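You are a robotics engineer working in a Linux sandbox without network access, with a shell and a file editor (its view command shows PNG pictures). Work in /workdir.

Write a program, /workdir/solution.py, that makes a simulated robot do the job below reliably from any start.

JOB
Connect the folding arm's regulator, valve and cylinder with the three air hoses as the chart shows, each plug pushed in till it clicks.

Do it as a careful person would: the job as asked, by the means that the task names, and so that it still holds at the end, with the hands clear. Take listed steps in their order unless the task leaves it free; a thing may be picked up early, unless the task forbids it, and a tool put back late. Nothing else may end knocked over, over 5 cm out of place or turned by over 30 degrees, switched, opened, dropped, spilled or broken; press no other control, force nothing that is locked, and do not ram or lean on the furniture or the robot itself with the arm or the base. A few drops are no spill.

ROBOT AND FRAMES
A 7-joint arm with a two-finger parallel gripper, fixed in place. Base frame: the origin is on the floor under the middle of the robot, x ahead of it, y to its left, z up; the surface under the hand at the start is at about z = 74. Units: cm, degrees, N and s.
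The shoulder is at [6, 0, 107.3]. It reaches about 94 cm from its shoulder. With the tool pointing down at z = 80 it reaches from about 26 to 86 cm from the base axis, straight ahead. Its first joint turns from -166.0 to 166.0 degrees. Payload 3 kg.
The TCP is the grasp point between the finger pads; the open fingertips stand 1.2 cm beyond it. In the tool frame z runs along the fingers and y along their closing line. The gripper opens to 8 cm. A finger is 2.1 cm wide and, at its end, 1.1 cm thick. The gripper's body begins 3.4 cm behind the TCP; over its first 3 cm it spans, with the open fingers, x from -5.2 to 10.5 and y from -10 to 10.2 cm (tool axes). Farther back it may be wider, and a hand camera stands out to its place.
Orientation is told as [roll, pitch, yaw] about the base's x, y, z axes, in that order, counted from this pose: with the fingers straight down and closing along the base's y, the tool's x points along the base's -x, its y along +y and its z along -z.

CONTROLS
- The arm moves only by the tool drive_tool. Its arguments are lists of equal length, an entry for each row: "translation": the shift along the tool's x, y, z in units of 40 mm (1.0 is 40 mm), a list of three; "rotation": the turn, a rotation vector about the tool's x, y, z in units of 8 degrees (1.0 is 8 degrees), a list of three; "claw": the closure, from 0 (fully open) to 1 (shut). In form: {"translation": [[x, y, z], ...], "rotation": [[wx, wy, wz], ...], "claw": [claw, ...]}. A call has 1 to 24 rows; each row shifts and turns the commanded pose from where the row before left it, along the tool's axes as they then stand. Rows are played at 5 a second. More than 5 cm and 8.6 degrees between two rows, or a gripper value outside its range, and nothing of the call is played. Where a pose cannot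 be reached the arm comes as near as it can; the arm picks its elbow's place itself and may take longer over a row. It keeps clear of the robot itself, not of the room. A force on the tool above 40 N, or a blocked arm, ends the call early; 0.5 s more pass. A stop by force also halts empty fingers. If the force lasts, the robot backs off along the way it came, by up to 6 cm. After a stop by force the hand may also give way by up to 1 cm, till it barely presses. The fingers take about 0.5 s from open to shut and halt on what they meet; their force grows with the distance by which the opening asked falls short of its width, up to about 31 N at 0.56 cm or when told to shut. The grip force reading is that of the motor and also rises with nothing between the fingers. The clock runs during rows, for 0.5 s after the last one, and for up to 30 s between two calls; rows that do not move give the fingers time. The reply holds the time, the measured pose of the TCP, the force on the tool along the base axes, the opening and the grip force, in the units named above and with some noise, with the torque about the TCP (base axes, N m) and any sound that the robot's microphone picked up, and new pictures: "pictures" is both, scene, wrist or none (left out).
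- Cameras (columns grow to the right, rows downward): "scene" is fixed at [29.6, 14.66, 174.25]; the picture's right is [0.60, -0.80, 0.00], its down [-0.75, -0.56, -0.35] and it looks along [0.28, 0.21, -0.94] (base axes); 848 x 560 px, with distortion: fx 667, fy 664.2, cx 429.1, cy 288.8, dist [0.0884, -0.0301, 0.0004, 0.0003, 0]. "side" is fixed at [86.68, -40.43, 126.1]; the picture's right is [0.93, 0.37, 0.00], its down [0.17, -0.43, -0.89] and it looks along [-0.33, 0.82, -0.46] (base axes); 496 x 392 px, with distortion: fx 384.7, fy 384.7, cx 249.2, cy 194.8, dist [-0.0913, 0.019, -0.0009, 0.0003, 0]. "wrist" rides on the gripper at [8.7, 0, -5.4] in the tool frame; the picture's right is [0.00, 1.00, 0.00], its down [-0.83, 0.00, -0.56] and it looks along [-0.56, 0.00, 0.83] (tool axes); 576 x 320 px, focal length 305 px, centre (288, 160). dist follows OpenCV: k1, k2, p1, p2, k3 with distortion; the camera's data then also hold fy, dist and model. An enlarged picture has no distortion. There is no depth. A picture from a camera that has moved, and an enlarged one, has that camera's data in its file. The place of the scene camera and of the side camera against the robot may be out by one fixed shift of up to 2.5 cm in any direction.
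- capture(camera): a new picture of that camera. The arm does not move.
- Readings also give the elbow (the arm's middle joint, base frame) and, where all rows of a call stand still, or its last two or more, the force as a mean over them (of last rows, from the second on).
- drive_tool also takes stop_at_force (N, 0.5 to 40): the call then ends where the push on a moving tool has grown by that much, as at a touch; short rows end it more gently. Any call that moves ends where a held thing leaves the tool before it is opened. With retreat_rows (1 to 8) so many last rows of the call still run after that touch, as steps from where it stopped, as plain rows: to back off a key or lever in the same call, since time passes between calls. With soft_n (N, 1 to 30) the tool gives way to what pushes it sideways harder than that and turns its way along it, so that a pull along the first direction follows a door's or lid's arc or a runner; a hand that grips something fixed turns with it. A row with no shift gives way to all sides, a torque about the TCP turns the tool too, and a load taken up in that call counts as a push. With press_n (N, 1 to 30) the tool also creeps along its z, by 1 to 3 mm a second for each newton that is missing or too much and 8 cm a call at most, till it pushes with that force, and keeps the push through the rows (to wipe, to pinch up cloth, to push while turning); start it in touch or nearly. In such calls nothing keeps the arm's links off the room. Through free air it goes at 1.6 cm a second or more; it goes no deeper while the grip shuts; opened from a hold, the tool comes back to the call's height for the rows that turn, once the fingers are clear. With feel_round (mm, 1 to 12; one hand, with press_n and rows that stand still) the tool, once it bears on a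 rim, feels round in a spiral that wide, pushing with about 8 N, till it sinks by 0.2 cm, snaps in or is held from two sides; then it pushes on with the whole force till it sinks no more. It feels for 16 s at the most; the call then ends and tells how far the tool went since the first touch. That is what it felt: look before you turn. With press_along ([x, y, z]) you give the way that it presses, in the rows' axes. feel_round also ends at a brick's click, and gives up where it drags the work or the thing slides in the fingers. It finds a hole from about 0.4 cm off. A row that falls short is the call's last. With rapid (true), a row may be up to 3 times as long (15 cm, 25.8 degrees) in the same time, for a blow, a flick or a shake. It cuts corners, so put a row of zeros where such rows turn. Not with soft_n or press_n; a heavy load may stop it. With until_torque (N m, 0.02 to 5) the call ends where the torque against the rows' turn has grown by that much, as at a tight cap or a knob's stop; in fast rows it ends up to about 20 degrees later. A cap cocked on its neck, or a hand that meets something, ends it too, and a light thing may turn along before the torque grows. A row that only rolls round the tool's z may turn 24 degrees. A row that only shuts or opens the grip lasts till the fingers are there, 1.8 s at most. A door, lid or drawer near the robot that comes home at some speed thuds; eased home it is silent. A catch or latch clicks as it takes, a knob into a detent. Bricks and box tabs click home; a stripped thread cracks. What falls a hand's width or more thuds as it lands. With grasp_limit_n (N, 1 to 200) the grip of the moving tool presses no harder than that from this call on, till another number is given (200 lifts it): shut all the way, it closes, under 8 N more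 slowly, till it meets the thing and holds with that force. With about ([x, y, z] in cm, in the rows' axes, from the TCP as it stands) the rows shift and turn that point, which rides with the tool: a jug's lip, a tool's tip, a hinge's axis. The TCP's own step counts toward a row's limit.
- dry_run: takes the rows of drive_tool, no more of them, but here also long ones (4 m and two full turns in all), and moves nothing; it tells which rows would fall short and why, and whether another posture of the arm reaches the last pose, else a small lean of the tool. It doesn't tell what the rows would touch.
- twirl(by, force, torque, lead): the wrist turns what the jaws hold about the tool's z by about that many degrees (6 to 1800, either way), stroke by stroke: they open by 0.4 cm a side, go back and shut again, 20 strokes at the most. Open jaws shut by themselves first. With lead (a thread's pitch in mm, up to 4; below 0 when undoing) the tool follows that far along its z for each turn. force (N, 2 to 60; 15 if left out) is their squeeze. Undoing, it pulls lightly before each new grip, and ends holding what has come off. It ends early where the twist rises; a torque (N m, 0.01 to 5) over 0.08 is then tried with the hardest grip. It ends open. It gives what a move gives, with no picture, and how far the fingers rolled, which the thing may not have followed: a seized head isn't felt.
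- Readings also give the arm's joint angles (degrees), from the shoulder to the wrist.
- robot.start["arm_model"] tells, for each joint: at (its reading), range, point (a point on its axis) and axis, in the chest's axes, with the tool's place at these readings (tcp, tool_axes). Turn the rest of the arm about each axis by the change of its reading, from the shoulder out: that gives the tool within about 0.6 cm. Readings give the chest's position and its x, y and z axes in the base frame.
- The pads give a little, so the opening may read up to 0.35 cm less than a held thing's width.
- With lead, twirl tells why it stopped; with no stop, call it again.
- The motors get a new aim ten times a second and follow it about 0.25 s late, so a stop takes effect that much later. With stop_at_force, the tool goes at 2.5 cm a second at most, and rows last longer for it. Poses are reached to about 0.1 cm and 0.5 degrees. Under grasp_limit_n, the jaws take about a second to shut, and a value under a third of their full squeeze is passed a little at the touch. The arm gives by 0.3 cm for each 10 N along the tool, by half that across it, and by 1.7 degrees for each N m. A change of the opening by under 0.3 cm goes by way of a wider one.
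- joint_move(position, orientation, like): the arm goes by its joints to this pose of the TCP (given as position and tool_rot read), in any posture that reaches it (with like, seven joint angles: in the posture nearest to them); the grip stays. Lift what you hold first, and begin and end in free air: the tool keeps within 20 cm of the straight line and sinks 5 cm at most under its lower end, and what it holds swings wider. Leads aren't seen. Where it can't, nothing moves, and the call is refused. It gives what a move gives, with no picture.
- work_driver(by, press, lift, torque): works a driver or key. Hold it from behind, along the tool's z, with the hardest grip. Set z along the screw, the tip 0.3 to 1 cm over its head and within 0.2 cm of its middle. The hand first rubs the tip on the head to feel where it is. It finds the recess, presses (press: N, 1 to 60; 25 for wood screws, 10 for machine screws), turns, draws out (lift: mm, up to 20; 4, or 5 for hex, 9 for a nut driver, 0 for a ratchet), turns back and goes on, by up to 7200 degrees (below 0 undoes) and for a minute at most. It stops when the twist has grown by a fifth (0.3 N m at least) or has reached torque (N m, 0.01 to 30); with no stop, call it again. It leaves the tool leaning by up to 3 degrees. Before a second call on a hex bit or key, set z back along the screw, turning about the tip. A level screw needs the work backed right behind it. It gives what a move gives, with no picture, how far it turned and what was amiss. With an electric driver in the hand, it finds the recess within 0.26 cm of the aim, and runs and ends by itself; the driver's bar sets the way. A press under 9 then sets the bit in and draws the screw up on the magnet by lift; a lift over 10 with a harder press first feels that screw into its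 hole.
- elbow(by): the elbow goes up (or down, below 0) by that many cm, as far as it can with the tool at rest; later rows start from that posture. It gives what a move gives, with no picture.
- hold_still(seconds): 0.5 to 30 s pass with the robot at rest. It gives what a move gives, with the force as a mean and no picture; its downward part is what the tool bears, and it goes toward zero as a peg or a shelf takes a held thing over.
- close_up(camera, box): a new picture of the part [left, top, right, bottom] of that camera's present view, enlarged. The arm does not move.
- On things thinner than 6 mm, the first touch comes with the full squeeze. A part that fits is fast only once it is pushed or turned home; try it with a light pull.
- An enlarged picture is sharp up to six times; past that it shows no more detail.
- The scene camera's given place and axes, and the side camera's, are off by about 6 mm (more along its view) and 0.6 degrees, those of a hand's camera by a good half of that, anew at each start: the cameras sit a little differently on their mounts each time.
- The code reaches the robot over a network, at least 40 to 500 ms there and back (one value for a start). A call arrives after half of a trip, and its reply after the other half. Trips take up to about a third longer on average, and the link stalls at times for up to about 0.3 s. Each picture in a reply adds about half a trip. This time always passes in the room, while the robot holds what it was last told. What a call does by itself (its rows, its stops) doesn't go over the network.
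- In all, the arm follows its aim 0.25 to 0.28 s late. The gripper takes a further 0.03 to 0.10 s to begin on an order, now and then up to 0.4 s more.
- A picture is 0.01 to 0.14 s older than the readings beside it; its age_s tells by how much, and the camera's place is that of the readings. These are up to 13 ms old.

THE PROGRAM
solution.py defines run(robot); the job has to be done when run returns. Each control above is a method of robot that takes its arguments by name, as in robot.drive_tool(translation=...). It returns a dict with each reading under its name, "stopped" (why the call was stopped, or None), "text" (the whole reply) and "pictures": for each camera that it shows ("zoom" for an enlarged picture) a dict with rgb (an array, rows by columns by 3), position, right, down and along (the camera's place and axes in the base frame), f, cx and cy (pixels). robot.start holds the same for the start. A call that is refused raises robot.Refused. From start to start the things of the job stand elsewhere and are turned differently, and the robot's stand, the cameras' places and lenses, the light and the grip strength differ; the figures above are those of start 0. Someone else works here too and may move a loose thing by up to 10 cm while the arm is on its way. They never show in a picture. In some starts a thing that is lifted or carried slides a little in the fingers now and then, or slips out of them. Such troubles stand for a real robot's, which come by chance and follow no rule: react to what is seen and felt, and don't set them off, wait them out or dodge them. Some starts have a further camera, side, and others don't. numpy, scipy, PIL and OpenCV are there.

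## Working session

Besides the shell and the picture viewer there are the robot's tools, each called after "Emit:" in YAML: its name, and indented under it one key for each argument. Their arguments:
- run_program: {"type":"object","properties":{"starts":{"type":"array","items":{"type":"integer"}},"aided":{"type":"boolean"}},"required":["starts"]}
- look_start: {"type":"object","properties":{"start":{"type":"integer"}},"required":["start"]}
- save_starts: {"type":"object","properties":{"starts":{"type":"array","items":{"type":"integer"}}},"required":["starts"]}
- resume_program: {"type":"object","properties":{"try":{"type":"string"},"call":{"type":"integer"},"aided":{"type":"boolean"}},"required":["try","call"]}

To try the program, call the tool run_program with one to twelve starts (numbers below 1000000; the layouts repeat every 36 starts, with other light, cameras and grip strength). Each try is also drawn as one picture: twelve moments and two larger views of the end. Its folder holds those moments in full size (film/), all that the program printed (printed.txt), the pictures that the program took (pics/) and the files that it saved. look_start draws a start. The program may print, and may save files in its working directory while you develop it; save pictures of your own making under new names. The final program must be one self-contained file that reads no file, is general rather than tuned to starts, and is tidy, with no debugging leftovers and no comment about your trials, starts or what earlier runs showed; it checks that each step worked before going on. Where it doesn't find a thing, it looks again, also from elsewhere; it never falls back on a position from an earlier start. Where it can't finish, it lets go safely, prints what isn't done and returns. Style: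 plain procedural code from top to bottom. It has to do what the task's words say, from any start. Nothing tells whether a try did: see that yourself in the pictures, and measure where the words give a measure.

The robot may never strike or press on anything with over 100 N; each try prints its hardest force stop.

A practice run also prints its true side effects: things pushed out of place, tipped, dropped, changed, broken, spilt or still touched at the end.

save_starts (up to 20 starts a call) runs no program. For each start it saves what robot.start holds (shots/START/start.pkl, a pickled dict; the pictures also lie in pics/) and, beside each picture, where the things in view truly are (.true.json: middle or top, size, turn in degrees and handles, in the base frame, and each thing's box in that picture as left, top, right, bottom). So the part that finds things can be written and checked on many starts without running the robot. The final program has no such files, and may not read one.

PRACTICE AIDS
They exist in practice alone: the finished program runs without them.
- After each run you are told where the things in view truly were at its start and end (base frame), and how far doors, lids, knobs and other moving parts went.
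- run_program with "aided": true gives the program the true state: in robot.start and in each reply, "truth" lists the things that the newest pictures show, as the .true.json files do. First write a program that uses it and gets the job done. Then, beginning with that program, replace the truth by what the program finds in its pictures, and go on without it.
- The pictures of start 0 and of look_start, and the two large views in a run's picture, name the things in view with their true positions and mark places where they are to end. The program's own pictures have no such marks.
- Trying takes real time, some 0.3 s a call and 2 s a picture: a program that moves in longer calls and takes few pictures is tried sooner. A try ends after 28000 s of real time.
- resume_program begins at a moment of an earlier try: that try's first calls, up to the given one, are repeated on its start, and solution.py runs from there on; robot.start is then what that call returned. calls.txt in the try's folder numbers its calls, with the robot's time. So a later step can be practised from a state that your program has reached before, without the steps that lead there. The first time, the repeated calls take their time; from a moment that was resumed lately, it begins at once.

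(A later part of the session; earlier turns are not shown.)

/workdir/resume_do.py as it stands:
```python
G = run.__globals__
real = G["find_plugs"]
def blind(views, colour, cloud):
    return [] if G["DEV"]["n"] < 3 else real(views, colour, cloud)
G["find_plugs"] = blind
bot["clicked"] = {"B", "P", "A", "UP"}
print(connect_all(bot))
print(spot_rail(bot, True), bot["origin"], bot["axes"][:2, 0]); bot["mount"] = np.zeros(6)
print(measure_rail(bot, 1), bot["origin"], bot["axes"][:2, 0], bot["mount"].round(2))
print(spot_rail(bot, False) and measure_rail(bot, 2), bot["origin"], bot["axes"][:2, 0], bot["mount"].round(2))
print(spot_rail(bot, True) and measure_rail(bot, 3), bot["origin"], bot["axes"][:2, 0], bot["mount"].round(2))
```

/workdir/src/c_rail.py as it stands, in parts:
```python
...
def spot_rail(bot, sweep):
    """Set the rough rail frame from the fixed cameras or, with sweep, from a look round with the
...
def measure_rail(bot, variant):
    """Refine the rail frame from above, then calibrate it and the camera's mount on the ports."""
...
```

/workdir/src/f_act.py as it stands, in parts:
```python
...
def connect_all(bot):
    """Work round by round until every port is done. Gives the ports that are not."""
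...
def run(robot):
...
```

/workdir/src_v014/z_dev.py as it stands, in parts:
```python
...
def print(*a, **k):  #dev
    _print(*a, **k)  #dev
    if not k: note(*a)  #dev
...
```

```bash
cd /workdir; cat src/f_act.py src/z_dev.py
```

```text
# ---------------------------------------------------------------- handling plugs

def hover_over(bot, pose, gap):
    """Bring the open hand over a grip."""
    rise(bot)
    bot["claw"] = 1.0 - gap / FULL_GAP
    above = shifted(pose, 6.0 * UP)
    return (move(bot, aloft(bot, pose), shifted(pose, 12.0 * UP))
            and move(bot, above, rest=2, stop_at_force=5))


def take_hold(bot, pose, width):
    """Come down on a grip and shut the fingers. Tells whether they hold a thing of this width."""
    above = shifted(pose, 1.8 * UP)
    if not (move(bot, above, step=0.5, stop_at_force=6) and settle_on(bot, above, 0.12, stop_at_force=6)):
        return False
    move(bot, pose, step=0.25, stop_at_force=6)
    note("   down", (tool_pose(bot) - pose).round(2))  #dev
    if tool_pose(bot)[2] > pose[2] + 0.3:
        return False
    gap = set_gap(bot, 0.0)
    note("   gap", gap)  #dev
    return abs(gap - width) < 0.27


def let_go(bot, wider=1.0):
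    """Open the fingers by this much and take them off the thing."""
    if bot["claw"] == 1.0:
        set_gap(bot, bot["reply"]["finger_gap"] + wider)
    here = tool_pose(bot)
    if here[2] < CARRY_Z:
        way = -tool_axes(here)[:, 2] if here[2] > PORT_Z - 1.0 else UP
        move(bot, shifted(here, 4.0 * way), step=1.0, stop_at_force=10)


def set_down(bot, height):
    """Lower what the hand holds until it lies on the bench or on something, and let go of it."""
    here = tool_pose(bot)
    move(bot, np.r_[here[:2], height, here[3:]], step=0.4, stop_at_force=4)
    let_go(bot, 2.4)


def holds(bot, width):
    return abs(bot["reply"]["finger_gap"] - width) < 0.27


def carry_path(bot, start, goal, rigid):
    """The poses by which the hand takes a plug up and round to a pose before a port."""
    lift = CARRY_Z - PORT_Z
    hand = finger_boxes(1.6) + list(HAND_BODY)
    for x in (-7.0, -10.0, -13.0, -16.0):
        lifted = np.r_[start[:2], max(goal[2] + lift, start[2]), start[3:]]
        path = [np.r_[min(start[0], x), lifted[1:]], np.r_[x, goal[1], lifted[2], goal[3:]]]
        steps = [path[0] + (path[1] - path[0]) * part for part in np.linspace(0.0, 1.0, 25)]
        if all(clearance(step, hand, rigid) > 1.0 for step in steps):
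            break
    return [lifted] + path + [np.r_[-6.0, goal[1:]]]


def push_home(bot, home):
    """Push the held plug into the port before it, feeling for the bore where it meets the rim.
    Tells whether it clicked."""
    bot["heard"] = ""
    move(bot, shifted(home, 0.8 * AHEAD), step=0.2, stop_at_force=18)
    note("   push", (tool_pose(bot) - home).round(2), bot["heard"].strip())  #dev
    for width in (6, 11):
        if "snap" in bot["heard"] or not holds(bot, PLUG_WIDTH):
            break
        short = min(tool_pose(bot)[0] - home[0], 0.0) - 0.3
        move(bot, shifted(home, short * AHEAD), step=0.3, stop_at_force=10)
        still = [[0.0, 0.0, 0.0]] * 4
        take_reply(bot, bot["robot"].drive_tool(
            translation=still, rotation=still, claw=[1.0] * 4, press_n=16, feel_round=width,
            press_along=(tool_axes(home).T @ AHEAD).tolist()))
        print("   feel", (tool_pose(bot) - home).round(2), bot["heard"].strip(), str(bot["reply"]["stopped"])[18:40])  #dev
    return "snap" in bot["heard"]


def connect(bot, scene, job):
    """Pick a plug up and push it into its port. Tells what went wrong, or None."""
    plug, port = job["plug"], job["port"]
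    if not hover_over(bot, plug_grip(plug, job["tilt"]), job["gap"]):
        return "the hand did not get over the plug"
    patches = patches_around(scene["views"] + [read_colours(hand_view(bot))], job["colour"], plug[:3])
    close = fit_plug(patches, plug)
    note("   hover", close.round(2), np.round(faults(close, patches), 2), true_plug(bot, job["colour"], close))  #dev
    if max(faults(close, patches[-1:]), default=0.0) > 0.22 or np.linalg.norm(close[:3] - plug[:3]) > 0.6:
        return "the plug no longer lies where it was seen"
    plug = level(close)
    grip = plug_grip(plug, job["tilt"])
    if not take_hold(bot, grip, PLUG_WIDTH):
        return "the fingers did not get hold of the plug"
    grip = tool_pose(bot)
    offset = in_frame_of(np.r_[plug[:3], grip[3], plug[4]], grip[:3]) * [1.0, 0.0, 1.0]
    home = np.r_[seat(port)[:3] + offset, 0.0, grip[4] - plug[4], 0.0]
    before = shifted(home, -1.9 * AHEAD)
    if lies_over_tip(scene["clouds"], job["colour"], plug):
        print("   tip covered")  #dev
        move(bot, shifted(grip, 0.2 * UP - 3.0 * turn(grip[3])[:, 0]), step=0.5, stop_at_force=5)
    path = carry_path(bot, tool_pose(bot), home, scene["rigid"])
    if move(bot, *path, before, step=2.0, stop_at_force=7):
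        settle_on(bot, before, stop_at_force=7)
    peek(bot)  #dev
    if not holds(bot, PLUG_WIDTH):
        return "the plug slipped out of the fingers"
    arrived = np.linalg.norm(tool_pose(bot)[:3] - before[:3]) < 1.3
    if arrived and push_home(bot, home):
        return None
    here = tool_pose(bot)
    move(bot, np.r_[min(here[0], -10.0), here[1:]], step=1.0, stop_at_force=12)
    set_down(bot, grip[2])
    return "it did not click" if arrived else "its way was blocked"


def press_home(bot, plug, port):
    """Push on a plug that sits in its port and was not heard to click. Tells what went wrong, or None."""
    plug = np.r_[plug[0], seat(port)[1:]]
    grip = grip_pose(plug, PORT_TILTS[port][0], GRIP_BACK)
    if not (hover_over(bot, shifted(grip, -3.0 * AHEAD), 2.6)
            and move(bot, shifted(grip, 2.0 * UP), stop_at_force=5) and take_hold(bot, grip, PLUG_WIDTH)):
        return "the fingers did not get hold of the plug"
    bot["heard"] = ""
    move(bot, shifted(grip, 1.8 * AHEAD), step=0.2, stop_at_force=18)
    went = tool_pose(bot)[0] - grip[0]
    if "snap" in bot["heard"] or (port in bot["clicked"] and went < 0.3):
        return None
    return "it did not click"


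def drag_out(bot, scene, job, jobs, tried):
    """Draw a plug into the open. Tells what went wrong, or None."""
    plan = plan_drag(bot, scene, job, jobs, tried)
    if plan is None:
        return "there is no room to take hold of its hose"
    grip, goal = plan["pose"], plan["goal"]
    tried.append(np.r_[grip[:2], goal[:2]])
    print("   drag", grip.round(1), goal.round(1), plan["gap"], round(plan["merit"], 2))  #dev
    if not (hover_over(bot, grip, plan["gap"]) and take_hold(bot, grip, plan["width"])):
        return "the fingers did not get hold of its hose"
    arrived = move(bot, shifted(grip, DRAG_LIFT * UP), shifted(goal, DRAG_LIFT * UP), step=0.5, stop_at_force=6)
    set_down(bot, grip[2])
    return None if arrived else "its hose did not come all the way"


# ---------------------------------------------------------------- the job

def find_rail(bot):
    """Find the rail and calibrate on it, looking again from elsewhere where that fails."""
    for variant in range(4):
        if spot_rail(bot, sweep=variant % 2 == 1) and measure_rail(bot, variant):
            return True
    return False


def ports_undone(bot, scene):
    """The ports that are not both seen with their plug home and known to have clicked."""
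    for colour, ports in CHART.items():
        if scene["loose"][colour]:
            bot["clicked"] -= set(ports) - set(scene["in_port"])
    return [port for port in PORT_Y if port not in bot["clicked"] or port not in scene["in_port"]
            or scene["in_port"][port][0] < -HEX_HALF - 0.35]


def connect_all(bot):
    """Work round by round until every port is done. Gives the ports that are not."""
    record = {port: {"rounds": 0, "misses": 0, "drags": []} for port in PORT_Y}
    variant = idle = 0
    for rounds_left in range(ROUNDS, -1, -1):
        scene = survey(bot, variant)
        scene["rigid"] = rigid_points(scene["in_port"])
        undone = ports_undone(bot, scene)
        if not undone or not rounds_left or idle > 5:
            return undone
        unsure = [port for port in undone if port in scene["in_port"] and record[port]["misses"] < 3]
        jobs = open_jobs(bot, scene) or (unseen_jobs(bot, scene) if idle >= 2 else [])
        note("round", DEV["n"], *[f"{j['port']}({j['plug'][0]:.0f},{j['plug'][1]:.0f},{j['plug'][3]:.0f}|{j['room']:.1f},{j.get('tilt')},{j.get('gap')}{'P' * j['pinned']})" for j in jobs])  #dev
        if not unsure and not jobs:
            print("No plug to work on is in sight; looking from elsewhere.")
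            variant, idle = variant + 1, idle + 1
            continue
        if unsure:
            port, drag = unsure[0], False
            trouble = press_home(bot, scene["in_port"][port], port)
        else:
            job, drag = next_job(jobs, record)
            port = job["port"]
            trouble = drag_out(bot, scene, job, jobs, record[port]["drags"]) if drag else connect(bot, scene, job)
        let_go(bot)
        print(f"{port}: " + (trouble or ("its plug is drawn into the open" if drag else "clicked")))
        idle = 0
        record[port]["rounds"] += 1
        record[port]["misses"] = 0 if drag or not trouble else record[port]["misses"] + 1
        if drag and trouble:
            variant += 1
        elif not drag and not trouble:
            bot["clicked"].add(port)


def new_state(robot):
    """The robot with its last reply, the grip asked of it, what it heard, the ports that have
    clicked, the working frame and the error of the hand camera's mount."""
    return {"robot": robot, "reply": robot.start, "claw": 0.0, "heard": "", "clicked": set(),
            "origin": BENCH_HEIGHT * UP, "axes": np.eye(3), "mount": np.zeros(6)}


def run(robot):
    bot = new_state(robot)
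    try:
        if not find_rail(bot):
            print("Not done: the rail was not found, and no hose is connected.")
            return
        undone = connect_all(bot)
    except robot.Refused as refusal:
        print("The robot refused a move:", refusal)
        undone = [port for port in PORT_Y if port not in bot["clicked"]]
        if bot["claw"] == 1.0:
            set_down(bot, 1.8)
        rise(bot)
    if undone:
        print("Not done: the ports " + ", ".join(undone) + " are not known to be connected.")
    else:
        print("All six plugs have clicked and sit in their ports.")


import pickle, time  #dev
np.set_printoptions(suppress=True, linewidth=200)  #dev
DEV = {"n": 0}  #dev
def note(*a):  #dev
    with open("notes.txt", "a") as f: print(*a, file=f)  #dev
def keep(bot, scene):  #dev
    DEV["n"] += 1  #dev
    note("^ survey", DEV["n"], "t", bot["reply"]["time"], bot["reply"]["joint angles"])  #dev
    views = [{k: v for k, v in view.items() if k not in COLOURS} for view in scene["views"]]  #dev
    pickle.dump(dict(scene, views=views, origin=bot["origin"], axes=bot["axes"], truth=bot["reply"].get("truth")), open(f"scene{DEV['n']:02d}.pkl", "wb"))  #dev
def peek(bot):  #dev
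    view = hand_view(bot)  #dev
    pickle.dump(dict(view=view, pose=tool_pose(bot), gap=bot["reply"]["finger_gap"]), open(f"held{DEV['n']:02d}.pkl", "wb"))  #dev
def true_plug(bot, colour, plug):  #dev
    H = np.degrees(np.arctan2(bot["axes"][1, 0], bot["axes"][0, 0]))  #dev
    T = [np.r_[bot["axes"].T @ (np.array(t["centre"]) - bot["origin"]) - 0.2 * turn(t["yaw"] + 90 - H)[:, 0], wrapped(t["yaw"] + 90 - H), t["tilt"] - 90] for t in bot["reply"].get("truth") or [] if t["name"] == colour + " hose plug"]  #dev
    return min(T, key=lambda t: np.linalg.norm(t[:3] - plug[:3])).round(2) if T else ""  #dev
_print = print  #dev
def print(*a, **k):  #dev
    _print(*a, **k)  #dev
    if not k: note(*a)  #dev
_run = run  #dev
def run(robot):  #dev
    if robot.start["time"] < 1: return _run(robot)  #dev
    import re  #dev
    name = open("/workdir/resume.txt").read().split()[0]  #dev
    d = pickle.load(open(f"/workdir/runs/{name}/scene01.pkl", "rb"))  #dev
    line = [l for l in open(f"/workdir/runs/{name}/notes.txt") if l.startswith("ports")][-1]  #dev
    note(line.strip())  #dev
    mount = np.array(re.search(r"\[(.*)\]", line).group(1).split(), float)[4:]  #dev
    bot = new_state(robot); bot.update(origin=d["origin"], axes=d["axes"], mount=mount, claw=1 - robot.start["finger_gap"] / 8)  #dev
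    exec(open("/workdir/resume_do.py").read(), dict(globals(), bot=bot, robot=robot))  #dev
```

Emit:
resume_program:
  try: "018_start23"
  call: 153
  aided: true

```text
start 23: the program ran to its end; ended at 664 s after 130 calls; force stops 1, the hardest at 40 N; side effects: none; picture: runs/019_start23/film.png
truly, at the start (base frame, cm): blue air hose middle [26.5, 40.5, 74.4]; blue hose plug middle [23.6, 55.9, 74.7], turned -29.0 degrees; blue hose plug middle [41.0, 46.1, 74.7], turned -29.0 degrees; red air hose middle [60.1, 0.1, 74.4]; red hose plug middle [61.3, 15.7, 74.7], turned -44.0 degrees; red hose plug middle [75.6, 1.7, 74.7], turned -44.0 degrees; yellow air hose middle [39.2, 25.7, 74.4]; yellow hose plug middle [44.9, 40.2, 74.7], turned -61.0 degrees; yellow hose plug middle [54.5, 22.6, 74.7], turned -61.0 degrees
truly, at the end (base frame, cm): blue air hose middle [36.7, 39.4, 76.7]; blue hose plug middle [40.9, 52.2, 79.2], turned -45.0 degrees; blue hose plug middle [49.4, 43.8, 79.2], turned -45.0 degrees; red air hose middle [51.3, 24.8, 76.8]; red hose plug middle [55.8, 37.4, 79.2], turned -45.0 degrees; red hose plug middle [63.9, 29.3, 79.2], turned -45.0 degrees; yellow air hose middle [55.5, 23.1, 76.9]; yellow hose plug middle [52.6, 40.6, 79.2], turned -45.0 degrees; yellow hose plug middle [73.1, 20.1, 79.2], turned -45.0 degrees
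OUT: clicked
No plug to work on is in sight; looking from elsewhere.
No plug to work on is in sight; looking from elsewhere.
DOWN: clicked
[]
True [53.44436508 41.29503602 74.        ] [0.70710678 0.70710678]
False [53.33829906 40.83541661 74.        ] [0.70710678 0.70710678] [0. 0. 0. 0. 0. 0.]
False [ 0.  0. 74.] [1. 0.] [0. 0. 0. 0. 0. 0.]
False [53.19687771 40.69399526 74.        ] [0.70710678 0.70710678] [0. 0. 0. 0. 0. 0.]
```

```bash
cd /workdir; cat runs/019_start23/notes.txt | cut -c1-220 | tail -130; ls runs/019_start23 runs/019_start23/pics | head -80
```

```text
  port UP 0.2 [0.14 0.14]
  port A 0.0 [0.04 0.14 0.21 0.11 0.25]
  port DOWN 0.1 [0.55 0.6  0.61 0.6 ]
^ survey 1 t 414.0 [28.3, 14.5, 15.9, 99.9, -4.1, 66.2, -89.6]
round 1
   mv [-5.2 16.4 18.1  0.2 29.8 -0.1] [62.1, 14.6, -10.0, 134.5, -42.0, 2.2, 49.5] [1.1, -0.2, 0.0] 2.55 
   mv [-5.1 16.6 12.3  0.1 30.1  0.1] [75.3, 25.1, -25.1, 131.8, -49.0, -7.2, 60.2] [-0.6, -0.8, 0.2] 2.55 
   mv [-2.  16.5  8.1  0.1 30.1  0.1] [72.0, 34.5, -22.5, 124.1, -46.7, -9.5, 59.5] [0.4, -0.1, 0.6] 2.55 
   mv [-2.1 16.6  8.  -0.3 29.6 -0.2] [72.0, 34.4, -22.1, 124.2, -46.5, -8.7, 59.7] [0.2, 0.8, -0.5] 2.55 
   mv [-2.1 16.4  6.1  0.1 30.1  0.1] [74.7, 38.3, -25.3, 123.3, -45.2, -12.5, 60.2] [0.0, 0.5, -0.1] 2.55 
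   down [ 0.   -0.13 -0.07  0.08  0.1   0.1 ]
   gap 1.57
   mv [-1.9 16.5  6.1 -0.  29.7  0. ] [72.9, 37.9, -23.4, 122.6, -45.5, -11.1, 59.7] [-1.6, -0.5, 0.4] 1.56 snap
   stop: 7: the force on the tool changed by [-1.9 16.5  6.1 -0.  29.7  0. ] goal [-0.3 16.5  6.2  0.  30.   0. ]
   mv [-3.8 16.4  9.7  0.1 30.3 -0.1] [76.4, 31.1, -26.4, 128.6, -45.8, -10.1, 59.1] [0.2, -0.5, 0.4] 2.57 
OUT: clicked
   mv [-3.8 16.4 24.   0.1  5.   0.1] [38.0, 13.5, 19.5, 117.2, -7.6, 45.4, 16.9] [0.0, 0.0, 0.0] 2.57 
   mv [  0.1  -3.8  33.3 -90.    0.1  -0.2] [33.5, 14.9, 4.8, 98.4, -1.5, 66.9, 83.7] [0.1, 0.0, 0.3] 2.57 
   mv [-18.2 -39.4  35.3 -10.1 -15.1  -0.2] [5.2, 21.3, -2.4, 84.4, -7.2, 87.2, -30.9] [-1.4, 0.0, 0.7] 2.57 
   mv [-25.4 -17.1  34.   -0.1  -2.9   0.1] [11.5, -19.2, 4.0, 137.1, 0.0, 64.6, -29.7] [-0.1, 0.4, -0.6] 2.57 
   mv [-12.2   5.2  35.5   0.2 -24.9   0. ] [24.5, 8.4, 22.8, 102.3, -2.1, 94.8, 2.9] [0.2, 1.7, 0.3] 2.57 
   mv [-24.3  29.   34.3   5.1  -5.2  -0.1] [37.7, -16.6, 36.6, 130.2, 12.6, 68.7, 17.4] [0.0, -0.9, 0.4] 2.57 
   mv [ 0.   1.8 33.4 90.   0.1 -0.1] [24.7, 14.7, 20.0, 99.7, -5.3, 66.5, -88.8] [0.0, -0.1, 0.3] 2.57 
  port OUT 0.0 [0.21 0.12 0.18 0.14]
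  port P 0.0 [0.21 0.12 0.19 0.1 ]
  port B 0.2 [0.08 0.08 0.08]
  port UP 0.2 [0.12 0.14]
  port A 0.0 [0.05 0.14 0.22 0.11 0.25]
  port DOWN 0.1 [0.56 0.6  0.61 0.6 ]
^ survey 2 t 465.3 [24.7, 14.7, 20.0, 99.7, -5.3, 66.5, -88.8]
round 2
No plug to work on is in sight; looking from elsewhere.
   mv [ -0.1   3.8  39.4 -64.4   0.2   0.2] [36.9, 12.2, 8.7, 93.6, -2.0, 74.1, 65.2] [0.6, -0.1, 0.1] 2.57 
   mv [  0.    4.2  40.4 -90.2  -0.1   0. ] [38.7, 12.3, 7.0, 91.7, -1.5, 76.1, 91.0] [-0.7, 0.6, 0.0] 2.57 
   mv [-28.  -35.2  43.   -9.8 -15.    0. ] [12.2, 1.4, -12.6, 100.4, -8.4, 90.5, -34.8] [-0.1, -1.0, 1.3] 2.57 
   mv [-36.8 -13.1  41.3   0.1  -3.1   0. ] [20.6, -43.9, -6.3, 144.9, -5.9, 81.7, -28.0] [1.1, -0.1, -0.1] 2.57 
   mv [-20.4   9.1  43.2  -0.  -24.7   0.2] [30.1, -8.1, 18.8, 109.7, 4.2, 102.6, 3.2] [0.6, 0.2, 0.0] 2.57 
   mv [-35.5  33.   41.8   4.9  -5.1  -0.2] [46.3, -34.0, 35.2, 131.2, 21.0, 83.1, 22.4] [0.3, -0.5, -0.5] 2.57 
   mv [-0.   1.8 40.3 90.1 -0.  -0.1] [33.8, 12.4, 10.1, 91.9, -2.3, 75.8, -90.9] [0.1, 0.9, 0.0] 2.57 
  port OUT 0.1 [0.26 0.5  0.2  0.16]
  port P 0.0 [0.1  0.24 0.21 0.18 0.13]
  port B 0.2 [0.08 0.12]
  port UP 0.2 [0.17 0.14]
  port A 0.0 [0.08 0.25 0.29 0.43 0.28]
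  port DOWN 0.2 [0.58 0.59 0.62 0.5  0.66]
^ survey 3 t 496.1 [33.8, 12.4, 10.1, 91.9, -2.3, 75.8, -90.9]
round 3
No plug to work on is in sight; looking from elsewhere.
   mv [  0.   -8.5  32.  -64.5  -0.1   0. ] [38.0, 16.8, -5.0, 97.7, 1.7, 65.7, 52.0] [0.2, 0.6, 0.8] 2.57 
   mv [  0.1 -10.1  30.7 -90.   -0.1  -0.2] [41.9, 18.3, -11.0, 97.7, 3.9, 64.6, 74.7] [0.1, 0.0, 0.0] 2.57 
   mv [-14.5 -44.6  32.6 -10.1 -14.9   0.1] [8.9, 36.5, -10.5, 65.1, -2.3, 91.2, -34.9] [-0.4, 0.0, -1.2] 2.57 
   mv [-21.4 -22.   31.1   0.1  -3.   -0.4] [17.5, -7.1, -4.1, 129.4, -2.8, 60.1, -30.2] [0.6, -0.5, -0.3] 2.57 
   mv [ -8.9  -0.1  32.6   0.1 -25.    0.2] [31.4, 15.3, 10.8, 96.8, -3.8, 93.2, -2.0] [0.0, -0.3, -0.4] 2.57 
   mv [-20.1  24.3  31.5   4.9  -5.2   0.1] [47.9, -9.9, 20.8, 130.6, 5.8, 63.8, 15.6] [-0.5, -0.2, 0.0] 2.57 
   mv [ 0.1 -1.7 30.8 90.1 -0.2  0. ] [31.8, 15.7, 8.7, 101.3, -2.8, 63.2, -93.7] [0.4, -0.2, 0.6] 2.57 
  port OUT 0.0 [0.19 0.13 0.17 0.13]
  port P 0.0 [0.22 0.09 0.18 0.12]
  port B 0.2 [0.1 0.1]
  port UP 0.2 [0.11 0.1 ]
  port A 0.0 [0.22 0.1  0.25 0.1 ]
  port DOWN 0.2 [0.57 0.6  0.61 0.59]
  cand red [-13.2 -33.8   0.8] [-12.99 -34.02   0.68 -49.35   0.  ] [0.07 0.05 0.05 0.08]
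^ survey 4 t 524.9 [31.8, 15.7, 8.7, 101.3, -2.8, 63.2, -93.7]
round 4 DOWN(-13,-34,-49|0.6,20,3.2)
   mv [-13.3 -33.7  17.1 -49.6  14.8   0.3] [24.4, 20.9, -16.4, 121.9, 6.1, 23.6, 9.1] [1.2, -0.3, 1.4] 3.14 
   mv [-13.2 -33.6  13.7 -49.3  20.1   0.3] [24.1, 24.6, -15.3, 125.1, 6.8, 11.6, 9.0] [-0.9, -0.2, 0.0] 3.14 
   mv [-13.4 -33.6   7.6 -49.2  19.9  -0.2] [21.4, 32.7, -12.1, 123.5, 8.5, 5.3, 8.2] [-0.2, -0.1, 0.0] 3.14 
   hover [-13.   -34.04   0.67 -49.19  -0.  ] [0.06 0.04 0.04 0.1  0.07] [-13.11 -34.15   0.64 -49.02   0.  ]
   mv [-13.4 -33.5   3.4 -49.2  19.9  -0.2] [19.5, 38.6, -9.8, 121.5, 9.1, 1.3, 7.9] [-0.6, 0.8, 0.3] 3.14 
   mv [-13.3 -33.6   3.4 -49.3  20.    0.3] [18.5, 38.6, -8.9, 121.5, 9.2, 1.0, 7.6] [0.0, -0.3, 0.2] 3.14 
   mv [-13.4 -33.7   1.8 -49.2  19.9  -0.2] [18.5, 41.0, -8.9, 120.4, 9.2, -0.1, 7.7] [-0.7, -0.3, 0.5] 3.14 
   down [-0.07 -0.03  0.1  -0.03 -0.1  -0.2 ]
   gap 1.58
   mv [ -3.8 -16.    6.1   0.3  20.1  -0.1] [10.4, 35.1, 14.4, 122.5, -2.1, 4.8, -22.3] [0.0, -0.8, -0.1] 1.58 
   mv [ -1.9 -16.    6.3  -0.   19.3   0.1] [12.3, 36.7, 13.4, 118.2, -2.2, 8.0, -21.2] [-0.2, -0.6, -1.0] 1.58 snap
   stop: 14: the force on the tool changed b [ -1.9 -16.    6.3  -0.   19.3   0.1] goal [ -1.1 -16.    6.2   0.   19.9   0. ]
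   push [ 0.04 -0.03  0.07 -0.02 -0.6   0.1 ] snap
   mv [ -3.2 -16.   10.   -0.   20.   -0. ] [9.5, 30.4, 15.8, 122.7, -1.2, 9.3, -21.9] [1.5, 0.4, -0.2] 2.55 
DOWN: clicked
   mv [ -3.2 -16.   23.9  -0.1   5.    0.1] [12.0, 17.6, 14.9, 111.0, -3.7, 47.3, -16.5] [-0.3, 0.1, -0.5] 2.55 
   mv [  0.  -10.2  30.8 -89.9  -0.1  -0.2] [26.9, 18.0, 5.9, 97.8, -2.0, 64.5, 78.2] [0.1, 0.7, -0.1] 2.55 
   mv [-14.4 -44.6  32.6 -10.3 -14.9   0. ] [-0.1, 36.2, 3.5, 65.0, -9.9, 91.6, -30.9] [-0.6, -0.2, -0.5] 2.55 
   mv [-21.4 -22.   31.1  -0.   -3.1  -0.3] [3.0, -7.4, 10.0, 129.4, -0.7, 60.3, -31.8] [-0.2, 0.5, -0.5] 2.55 
   mv [ -9.    0.1  32.5   0.2 -24.8   0.1] [19.4, 15.9, 24.6, 97.3, -6.7, 93.0, 0.5] [-0.6, 0.0, 0.2] 2.55 
   mv [-20.1  24.3  31.5   5.1  -5.3  -0.1] [30.9, -11.5, 37.1, 130.2, 9.3, 64.5, 12.5] [-0.2, -0.6, 0.0] 2.55 
   mv [ 0.1 -1.9 30.6 90.   0.3 -0.1] [17.8, 16.8, 23.9, 101.6, -7.3, 63.1, -91.0] [0.1, -0.6, -0.2] 2.55 
  port OUT 0.0 [0.2  0.12 0.17 0.13]
  port P 0.0 [0.21 0.1  0.17 0.12]
  port B 0.2 [0.09 0.11]
  port UP 0.2 [0.08 0.1 ]
  port A 0.0 [0.23 0.09 0.24 0.1 ]
  port DOWN 0.0 [0.05 0.15 0.29 0.09]
^ survey 5 t 595.6 [17.8, 16.8, 23.9, 101.6, -7.3, 63.1, -91.0]
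[]
   mv [41.5 24.1 42.  30.1  0.3 -0.2] [10.7, -25.5, 20.0, 129.9, 8.6, 74.2, -3.5] [0.4, 0.4, -0.4] 2.55 
rough rail 0.47 [53.4 41.3  0. ] 45.0
True [53.44436508 41.29503602 74.        ] [0.70710678 0.70710678]
   mv [-13.5  -8.1  40.1  -0.1  -5.1   0. ] [10.2, -6.8, 20.1, 114.5, 1.1, 76.8, -15.1] [-0.3, 0.2, 0.3] 2.55 
plate 0.45 [-0.4  -0.25  0.  ] 0.0
   mv [-12.6 -24.2  15.7  14.8  21.7   0.2] [-1.7, 16.3, 16.2, 130.6, 31.7, 21.7, -75.0] [0.2, -0.7, 0.3] 2.55 
   mv [-10.8  -5.2  16.2  30.   20.4  -0.2] [8.5, 9.2, 25.9, 141.0, 31.9, 17.5, -70.7] [0.2, -0.5, -0.1] 2.55 
   mv [-11.7  -4.5  15.5   0.   17.8  21.8] [5.5, 10.4, 26.1, 138.3, 47.2, 29.1, -58.8] [-0.6, 0.3, 0.6] 2.55 
   mv [-8.1  1.1 19.9  0.1 -0.1  0.2] [23.1, 10.1, 18.3, 127.4, -4.3, 43.2, -0.8] [-0.1, 0.3, 0.3] 2.55 
   mv [-13.8   0.9  14.2   0.2  28.    0.1] [22.1, 9.4, 17.0, 155.6, -2.7, -12.5, -4.2] [0.0, 0.5, -0.4] 2.55 
   mv [-11.7   6.4  15.6  -0.3  18.1 -21.9] [132.4, 38.1, -72.9, 143.7, 32.8, 17.1, -5.7] [-0.2, 0.2, -1.1] 2.55 
   mv [-10.8   7.2  16.1 -29.7  20.   -0.2] [127.3, 29.3, -70.2, 142.0, 45.1, 18.0, 5.7] [-0.5, -0.2, 0.3] 2.55 
   mv [-12.5  11.1  16.2   0.   20.3  -0.2] [119.3, 13.5, -59.4, 147.0, 40.1, 8.4, -21.2] [-0.1, 0.6, 0.5] 2.55 
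ports [0. 0. 0. 0. 0. 0. 0. 0. 0. 0.] 0 inf
ports [0. 0. 0. 0. 0. 0. 0. 0. 0. 0.] 0 inf
ports [0. 0. 0. 0. 0. 0. 0. 0. 0. 0.] 0 inf
False [53.33829906 40.83541661 74.        ] [0.70710678 0.70710678] [0. 0. 0. 0. 0. 0.]
False [ 0.  0. 74.] [1. 0.] [0. 0. 0. 0. 0. 0.]
   mv [41.7 24.  41.9 30.  -0.   0.2] [143.5, 46.1, -127.1, 127.4, 35.3, 85.7, -27.1] [0.3, -0.5, -0.8] 2.55 
rough rail 0.49 [52.9 40.8  0. ] 45.0
   mv [-14.   -3.8  38.  -15.   -0.3   0. ] [134.7, 39.6, -113.8, 122.5, 36.4, 79.0, -23.3] [0.2, 0.2, 0.4] 2.55 
   unwound [143.5, 46.1, -127.1, 127.4, 35.3, 85.7, -27.1] [39.1, -12.2, -3.6, 124.9, -0.7, 67.3, -9.3] None
   mv [-16.6  -8.   45.6  -0.1  -4.7  -0.1] [36.6, -13.5, -5.6, 114.2, -2.5, 83.9, -13.3] [0.7, 0.4, -0.5] 2.55 
plate 0.46 [ 0.1  -0.25  0.  ] 0.0
   mv [-14.2 -22.7  16.5  15.   21.6   0.2] [28.0, 12.1, -12.8, 133.8, 45.1, 25.3, -83.9] [-0.7, 0.1, 0.2] 2.55 
   mv [-12.3  -4.2  17.1  30.   20.1  -0.2] [38.9, 4.9, -3.0, 143.5, 39.7, 20.0, -75.2] [0.1, -0.5, -0.2] 2.55 
   mv [-13.4  -3.1  16.5   0.1  18.2  21.9] [36.2, 5.1, -3.4, 141.9, 54.5, 31.9, -62.7] [0.4, -0.4, -0.1] 2.55 
   mv [-9.2  3.  21.3 -0.1 -0.   0. ] [46.4, 6.1, -3.2, 129.9, 0.4, 44.0, -2.0] [-0.1, 0.4, -0.6] 2.55 
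   mv [-15.8   3.1  15.1  -0.2  28.    0.2] [2.0, 7.3, 48.0, 158.1, 32.1, -13.0, -29.6] [-0.7, 0.1, -0.1] 2.55 
   mv [-13.4   9.   16.4   0.   17.9 -22.1] [105.5, 7.0, -52.8, 144.3, -48.9, 25.6, 55.7] [-0.2, -0.3, 0.5] 2.55 
   mv [-12.2  10.1  17.2 -29.8  20.1  -0.2] [100.9, 5.8, -49.8, 145.9, -28.4, 16.0, 63.0] [0.6, 0.4, 0.7] 2.55 
   mv [-14.2  13.   17.2  -0.1  20.1   0.1] [93.8, 2.3, -40.1, 152.1, -13.7, 6.5, 22.4] [0.2, -0.7, -0.1] 2.55 
ports [0. 0. 0. 0. 0. 0. 0. 0. 0. 0.] 0 inf
ports [0. 0. 0. 0. 0. 0. 0. 0. 0. 0.] 0 inf
ports [0. 0. 0. 0. 0. 0. 0. 0. 0. 0.] 0 inf
False [53.19687771 40.69399526 74.        ] [0.70710678 0.70710678] [0. 0. 0. 0. 0. 0.]
runs/019_start23:
calls.txt
film
film.png
held04.pkl
notes.txt
pics
printed.txt
scene01.pkl
scene02.pkl
scene03.pkl
scene04.pkl
scene05.pkl
solution.py

runs/019_start23/pics:
187_wrist.json
187_wrist.png
191_wrist.json
191_wrist.png
193_wrist.json
193_wrist.png
195_wrist.json
195_wrist.png
198_wrist.json
198_wrist.png
200_wrist.json
200_wrist.png
202_wrist.json
202_wrist.png
215_wrist.json
215_wrist.png
218_wrist.json
218_wrist.png
220_wrist.json
220_wrist.png
222_wrist.json
222_wrist.png
224_wrist.json
224_wrist.png
226_wrist.json
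226_wrist.png
230_wrist.json
230_wrist.png
232_wrist.json
232_wrist.png
234_wrist.json
234_wrist.png
236_wrist.json
236_wrist.png
238_wrist.json
238_wrist.png
240_wrist.json
240_wrist.png
244_wrist.json
244_wrist.png
246_wrist.json
246_wrist.png
248_wrist.json
248_wrist.png
250_wrist.json
250_wrist.png
252_wrist.json
252_wrist.png
254_wrist.json
254_wrist.png
259_wrist.json
259_wrist.png
265_wrist.json
265_wrist.png
272_wrist.json
272_wrist.png
274_wrist.json
274_wrist.png
276_wrist.json
276_wrist.png
278_wrist.json
278_wrist.png
280_wrist.json
280_wrist.png
```

```bash
cd /workdir; grep -n -i "stop\|force" runs/019_start23/calls.txt | tail -40 | cut -c1-260
```

```text
(no output)
```

```bash
cd /workdir; head -30 runs/019_start23/notes.txt | cut -c1-220; echo; sed -n 145,190p runs/019_start23/calls.txt | cut -c1-200; echo; sed -n 145,160p runs/018_start23/calls.txt | cut -c1-200; cat runs/018_start23/printed.txt
```

```text
ports [ 0.516  0.162  0.059  0.019 -0.042  0.157 -0.134 -0.195  0.21   0.014] 32 0.152
   mv [-13.9  -3.7  37.9 -90.2  -0.    0.3] [80.1, -15.0, -41.0, 123.7, -10.5, 67.7, 89.1] [0.0, 0.3, 0.4] 2.55 
   unwound [75.2, 19.8, -42.9, 97.7, 14.4, 68.3, 73.8] [38.2, -11.0, -2.3, 123.5, -0.4, 67.5, -9.0] None
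   mv [  0.1  -3.8  33.4 -89.9  -0.2   0.1] [38.5, 14.7, -0.9, 98.6, 0.5, 66.6, 82.3] [0.2, -0.4, -0.7] 2.55 
   mv [-18.2 -39.5  35.5 -10.  -15.   -0.3] [9.5, 21.4, -7.7, 84.4, -5.6, 87.0, -32.1] [0.1, 0.0, 0.3] 2.55 
   mv [-25.5 -16.7  34.   -0.   -2.9   0.1] [16.7, -19.6, -0.5, 137.6, -1.6, 64.6, -28.0] [0.9, -0.3, 0.3] 2.55 
   mv [-12.1   4.8  35.4  -0.2 -25.3   0. ] [29.0, 8.7, 17.7, 101.9, -1.7, 95.1, 2.4] [0.7, -0.4, -0.7] 2.55 
   mv [-24.4  29.2  34.4   5.1  -4.7  -0.1] [42.2, -16.2, 32.6, 130.6, 11.3, 67.9, 18.7] [0.3, 0.6, 0.2] 2.55 
   mv [ 0.   1.7 33.2 89.9  0.2  0. ] [28.3, 14.5, 15.9, 99.9, -4.1, 66.2, -89.6] [-0.6, -0.2, -0.2] 2.55 
  port OUT -0.2 [0.19 0.13 0.19 0.15]
  port P 0.0 [0.21 0.11 0.18 0.11]
  port B 0.2 [0.06 0.09 0.1 ]
  port UP 0.2 [0.14 0.14]
  port A 0.0 [0.04 0.14 0.21 0.11 0.25]
  port DOWN 0.1 [0.55 0.6  0.61 0.6 ]
^ survey 1 t 414.0 [28.3, 14.5, 15.9, 99.9, -4.1, 66.2, -89.6]
round 1
   mv [-5.2 16.4 18.1  0.2 29.8 -0.1] [62.1, 14.6, -10.0, 134.5, -42.0, 2.2, 49.5] [1.1, -0.2, 0.0] 2.55 
   mv [-5.1 16.6 12.3  0.1 30.1  0.1] [75.3, 25.1, -25.1, 131.8, -49.0, -7.2, 60.2] [-0.6, -0.8, 0.2] 2.55 
   mv [-2.  16.5  8.1  0.1 30.1  0.1] [72.0, 34.5, -22.5, 124.1, -46.7, -9.5, 59.5] [0.4, -0.1, 0.6] 2.55 
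   mv [-2.1 16.6  8.  -0.3 29.6 -0.2] [72.0, 34.4, -22.1, 124.2, -46.5, -8.7, 59.7] [0.2, 0.8, -0.5] 2.55 
   mv [-2.1 16.4  6.1  0.1 30.1  0.1] [74.7, 38.3, -25.3, 123.3, -45.2, -12.5, 60.2] [0.0, 0.5, -0.1] 2.55 
   down [ 0.   -0.13 -0.07  0.08  0.1   0.1 ]
   gap 1.57
   mv [-1.9 16.5  6.1 -0.  29.7  0. ] [72.9, 37.9, -23.4, 122.6, -45.5, -11.1, 59.7] [-1.6, -0.5, 0.4] 1.56 snap
   stop: 7: the force on the tool changed by [-1.9 16.5  6.1 -0.  29.7  0. ] goal [-0.3 16.5  6.2  0.  30.   0. ]
   mv [-3.8 16.4  9.7  0.1 30.3 -0.1] [76.4, 31.1, -26.4, 128.6, -45.8, -10.1, 59.1] [0.2, -0.5, 0.4] 2.57 
OUT: clicked
   mv [-3.8 16.4 24.   0.1  5.   0.1] [38.0, 13.5, 19.5, 117.2, -7.6, 45.4, 16.9] [0.0, 0.0, 0.0] 2.57 
   mv [  0.1  -3.8  33.3 -90.    0.1  -0.2] [33.5, 14.9, 4.8, 98.4, -1.5, 66.9, 83.7] [0.1, 0.0, 0.3] 2.57 

145 358.3 s drive_tool
146 370.4 s drive_tool
147 370.4 s capture
148 373.4 s drive_tool
149 374.6 s drive_tool
150 376.8 s drive_tool
151 383.2 s drive_tool
152 387.0 s drive_tool
153 387.1 s capture
154 388.6 s drive_tool
155 391.7 s joint_move
156 395.5 s drive_tool
157 395.6 s capture
158 399.8 s drive_tool
159 399.9 s capture
160 402.8 s drive_tool
161 402.9 s capture
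162 406.0 s drive_tool
163 406.1 s capture
164 409.4 s drive_tool
165 409.5 s capture
166 414.0 s drive_tool
167 414.1 s capture
168 421.2 s drive_tool
169 424.6 s drive_tool
170 427.2 s drive_tool
171 428.0 s drive_tool
172 430.2 s drive_tool
173 431.6 s drive_tool
174 433.6 s drive_tool
175 434.8 s drive_tool
176 437.0 s drive_tool
177 443.3 s drive_tool
178 447.1 s drive_tool
179 447.2 s capture
180 451.6 s drive_tool
181 451.7 s capture
182 454.6 s drive_tool
183 454.7 s capture
184 457.7 s drive_tool
185 457.8 s capture
186 460.8 s drive_tool
187 460.9 s capture
188 465.3 s drive_tool
189 465.4 s capture
190 474.6 s drive_tool

145 359.3 s drive_tool
146 371.4 s drive_tool
147 371.4 s capture
148 375.0 s drive_tool
149 376.2 s drive_tool
150 378.4 s drive_tool
151 384.8 s drive_tool
152 388.6 s drive_tool
153 388.7 s capture
154 393.0 s drive_tool
155 393.1 s capture
156 396.0 s drive_tool
157 396.1 s capture
158 399.2 s drive_tool
159 399.2 s capture
160 402.3 s drive_tool
B: clicked
P: clicked
A: clicked
UP: clicked
OUT: clicked
DOWN: clicked
All six plugs have clicked and sit in their ports.
```

```bash
cd /workdir; python3 - <<'E'
def L(p):
    return [(int(l.split()[0]), float(l.split()[1]), l.split()[3]) for l in open(p) if l.strip() and l.split()[0].isdigit()]
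a,b=L('runs/018_start23/calls.txt'),L('runs/019_start23/calls.txt')
for i in range(1,153):
    da,db=a[i][1]-a[i-1][1],b[i][1]-b[i-1][1]
    if abs(da-db)>0.35: print(a[i],round(da,1),round(db,1))
E
grep -n "push\|clicked\|stop" runs/018_start23/notes.txt | cut -c1-160
```

```text
(125, 310.4, 'drive_tool') 1.6 2.7
(148, 375.0, 'drive_tool') 3.6 3.0
49:   stop: 14: the force on the tool changed b [-1.8 -0.   6.1  0.1 21.9  0.3] goal [-1.   0.   6.1  0.  22.1  0. ]
50:   push [ 0.03 -0.03 -0.02  0.08 -0.2   0.3 ] snap
52:B: clicked
85:   stop: 14: the force on the tool changed b [-1.9  4.5  6.2 -0.1 21.9  0.4] goal [-1.2  4.5  6.1  0.  22.   0. ]
86:   push [ 0.1  -0.04  0.04 -0.12 -0.1   0.4 ] snap
88:P: clicked
121:   stop: 14: the force on the tool changed b [-1.9 -4.5  6.2  0.2 21.4 -0. ] goal [-1.2 -4.5  6.2  0.  21.8  0. ]
122:   push [ 0.1  -0.03  0.01  0.18 -0.4  -0.  ] snap
124:A: clicked
156:   stop: 14: the force on the tool changed b [ -1.7 -29.    6.3   0.1  19.8   0.3] goal [ -1.  -29.    6.2   0.   20.1   0. ]
157:   push [ 0.1   0.03  0.07  0.08 -0.3   0.3 ] snap
159:UP: clicked
186:   stop: 14: the force on the tool changed b [-1.8 16.5  6.1 -0.1 29.8  0.1] goal [-1.1 16.5  6.1  0.  30.1  0. ]
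187:   push [ 0.13 -0.02  0.03 -0.12 -0.3   0.1 ] snap
189:OUT: clicked
218:   stop: 14: the force on the tool changed b [ -1.8 -16.    6.   -0.   19.1   0.4] goal [ -1.  -16.    6.    0.   19.6   0. ]
219:   push [ 0.03 -0.02 -0.   -0.02 -0.5   0.4 ] snap
221:DOWN: clicked
236:All six plugs have clicked and sit in their ports.
```

View /workdir/runs/019_start23/film.png

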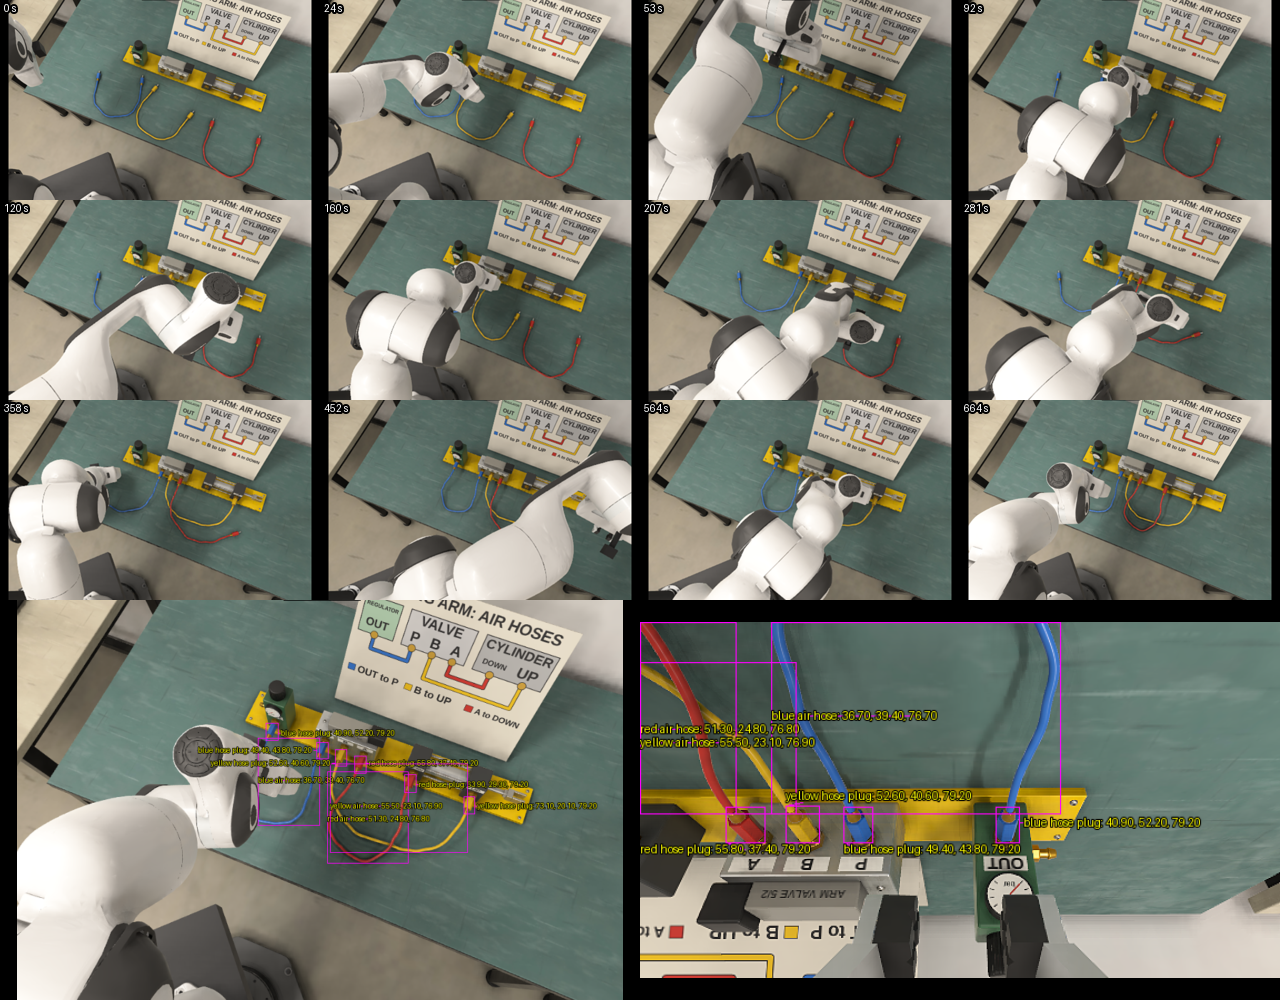

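```bash
cd /workdir; cat > resume_do.py <<'E'
G = run.__globals__
real = G["find_plugs"]
def blind(views, colour, cloud):
    return [] if G["DEV"]["n"] < 4 else real(views, colour, cloud)
G["find_plugs"] = blind
bot["clicked"] = {"B", "P", "A", "UP"}
print(connect_all(bot))
E
```

```text
(no output)
```

Emit:
resume_program:
  try: "018_start23"
  call: 153
  aided: true

```text
start 23: the program ran to its end; ended at 658 s after 113 calls; force stops 0; side effects: none; picture: runs/020_start23/film.png
truly, at the start (base frame, cm): blue air hose middle [26.5, 40.5, 74.4]; blue hose plug middle [23.6, 55.9, 74.7], turned -29.0 degrees; blue hose plug middle [41.0, 46.1, 74.7], turned -29.0 degrees; red air hose middle [60.1, 0.1, 74.4]; red hose plug middle [61.3, 15.7, 74.7], turned -44.0 degrees; red hose plug middle [75.6, 1.7, 74.7], turned -44.0 degrees; yellow air hose middle [39.2, 25.7, 74.4]; yellow hose plug middle [44.9, 40.2, 74.7], turned -61.0 degrees; yellow hose plug middle [54.5, 22.6, 74.7], turned -61.0 degrees
truly, at the end (base frame, cm): blue air hose middle [36.7, 39.4, 76.7]; blue hose plug middle [40.9, 52.2, 79.2], turned -45.0 degrees; blue hose plug middle [49.4, 43.8, 79.2], turned -45.0 degrees; red air hose middle [51.2, 24.9, 76.8]; red hose plug middle [55.8, 37.4, 79.2], turned -45.0 degrees; red hose plug middle [63.9, 29.3, 79.2], turned -45.0 degrees; yellow air hose middle [55.5, 23.1, 76.9]; yellow hose plug middle [52.6, 40.6, 79.2], turned -45.0 degrees; yellow hose plug middle [73.1, 20.1, 79.2], turned -45.0 degrees; hose chart middle [79.6, 48.4, 87.3], turned -46.0 degrees
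OUT: clicked
No plug to work on is in sight; looking from elsewhere.
No plug to work on is in sight; looking from elsewhere.
   drag [-15.9 -30.6   1.5 -49.9   5.    0. ] [-20.8 -28.5   1.5  -1.    5.    0. ] 1.6 0.62
DOWN: its plug is drawn into the open
DOWN: clicked
[]
```

```bash
cd /workdir; grep -n -A3 "port OUT\|stop" runs/020_start23/notes.txt | head -30 | cut -c1-200; cat > resume_do.py <<'E'
true = bot["origin"].copy()
def tell(ok):
    print(ok, (bot["origin"] - true).round(2), np.degrees(np.arctan2(bot["axes"][1, 0], bot["axes"][0, 0])).round(2), bot["mount"].round(2))
tell(None)
for v in (1, 2, 3):
    bot["mount"] = np.zeros(6)
    a = spot_rail(bot, v % 2 == 1)
    tell(a)
    tell(a and measure_rail(bot, v))
E
```

```text
10:  port OUT -0.2 [0.21 0.12 0.19 0.15]
11-  port P 0.0 [0.21 0.09 0.17 0.12]
12-  port B 0.2 [0.07 0.07 0.11]
13-  port UP 0.2 [0.14 0.12]
--
26:   stop: 7: the force on the tool changed by [-1.8 16.5  6.2 -0.1 29.7  0.3] goal [-0.3 16.5  6.2  0.  30.   0. ]
27-   mv [-3.8 16.5  9.7  0.1 30.3  0. ] [76.1, 31.3, -26.9, 127.4, -52.0, -10.1, 65.0] [0.1, -0.6, 0.3] 2.57 
28-OUT: clicked
29-   mv [-3.8 16.4 23.9  0.3  4.7  0.1] [34.3, 14.1, 23.3, 116.9, -8.9, 45.8, 17.6] [-0.1, 0.0, 0.0] 2.57 
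--
36:  port OUT 0.0 [0.21 0.12 0.17 0.12]
37-  port P 0.0 [0.22 0.11 0.18 0.11]
38-  port B 0.2 [0.09 0.09 0.1 ]
39-  port UP 0.2 [0.13 0.14]
--
52:  port OUT 0.2 [0.26 0.19 0.16]
53-  port P 0.0 [0.12 0.23 0.21 0.18 0.14]
54-  port B 0.2 [0.09 0.13]
55-  port UP 0.2 [0.14 0.14]
--
68:  port OUT 0.0 [0.19 0.12 0.18 0.14]
69-  port P 0.0 [0.22 0.09 0.17 0.1 ]
70-  port B 0.2 [0.1 0.1]
71-  port UP 0.2 [0.07 0.1 ]
--
96:  port OUT 0.0 [0.2  0.12 0.18 0.13]
97-  port P 0.0 [0.21 0.09 0.17 0.12]
98-  port B 0.2 [0.09 0.11]
99-  port UP 0.2 [0.1  0.09]
--
```

Emit:
resume_program:
  try: "018_start23"
  call: 4
  aided: true

```text
start 23: the program ran to its end; ended at 66 s after 40 calls; force stops 0; side effects: none; picture: runs/021_start23/film.png
truly, at the start (base frame, cm): blue air hose middle [26.5, 40.5, 74.4]; blue hose plug middle [23.6, 55.9, 74.7], turned -29.0 degrees; blue hose plug middle [41.0, 46.1, 74.7], turned -29.0 degrees; red air hose middle [60.1, 0.1, 74.4]; red hose plug middle [61.3, 15.7, 74.7], turned -44.0 degrees; red hose plug middle [75.6, 1.7, 74.7], turned -44.0 degrees; yellow air hose middle [39.2, 25.7, 74.4]; yellow hose plug middle [44.9, 40.2, 74.7], turned -61.0 degrees; yellow hose plug middle [54.5, 22.6, 74.7], turned -61.0 degrees
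truly, at the end (base frame, cm): blue air hose middle [26.5, 40.5, 74.4]; blue hose plug middle [23.6, 55.9, 74.7], turned -29.0 degrees; blue hose plug middle [41.0, 46.1, 74.7], turned -29.0 degrees; red air hose middle [60.1, 0.1, 74.4]; red hose plug middle [61.3, 15.7, 74.7], turned -44.0 degrees; red hose plug middle [75.6, 1.7, 74.7], turned -44.0 degrees; yellow air hose middle [39.2, 25.7, 74.4]; yellow hose plug middle [44.9, 40.2, 74.7], turned -61.0 degrees; yellow hose plug middle [54.5, 22.6, 74.7], turned -61.0 degrees
None [0. 0. 0.] 45.02 [-0.04  0.16 -0.13 -0.2   0.21  0.01]
True [-0.46 -0.62 -0.06] 45.0 [0. 0. 0. 0. 0. 0.]
True [-0.04  0.02  0.  ] 44.99 [ 0.01  0.18 -0.14 -0.12  0.2   0.04]
False [-53.41 -41.42  -0.06] 0.0 [0. 0. 0. 0. 0. 0.]
False [-53.41 -41.42  -0.06] 0.0 [0. 0. 0. 0. 0. 0.]
True [-0.46 -0.62 -0.06] 45.0 [0. 0. 0. 0. 0. 0.]
True [-0.01  0.01 -0.01] 44.97 [-0.01  0.14 -0.14 -0.21  0.18  0.05]
```

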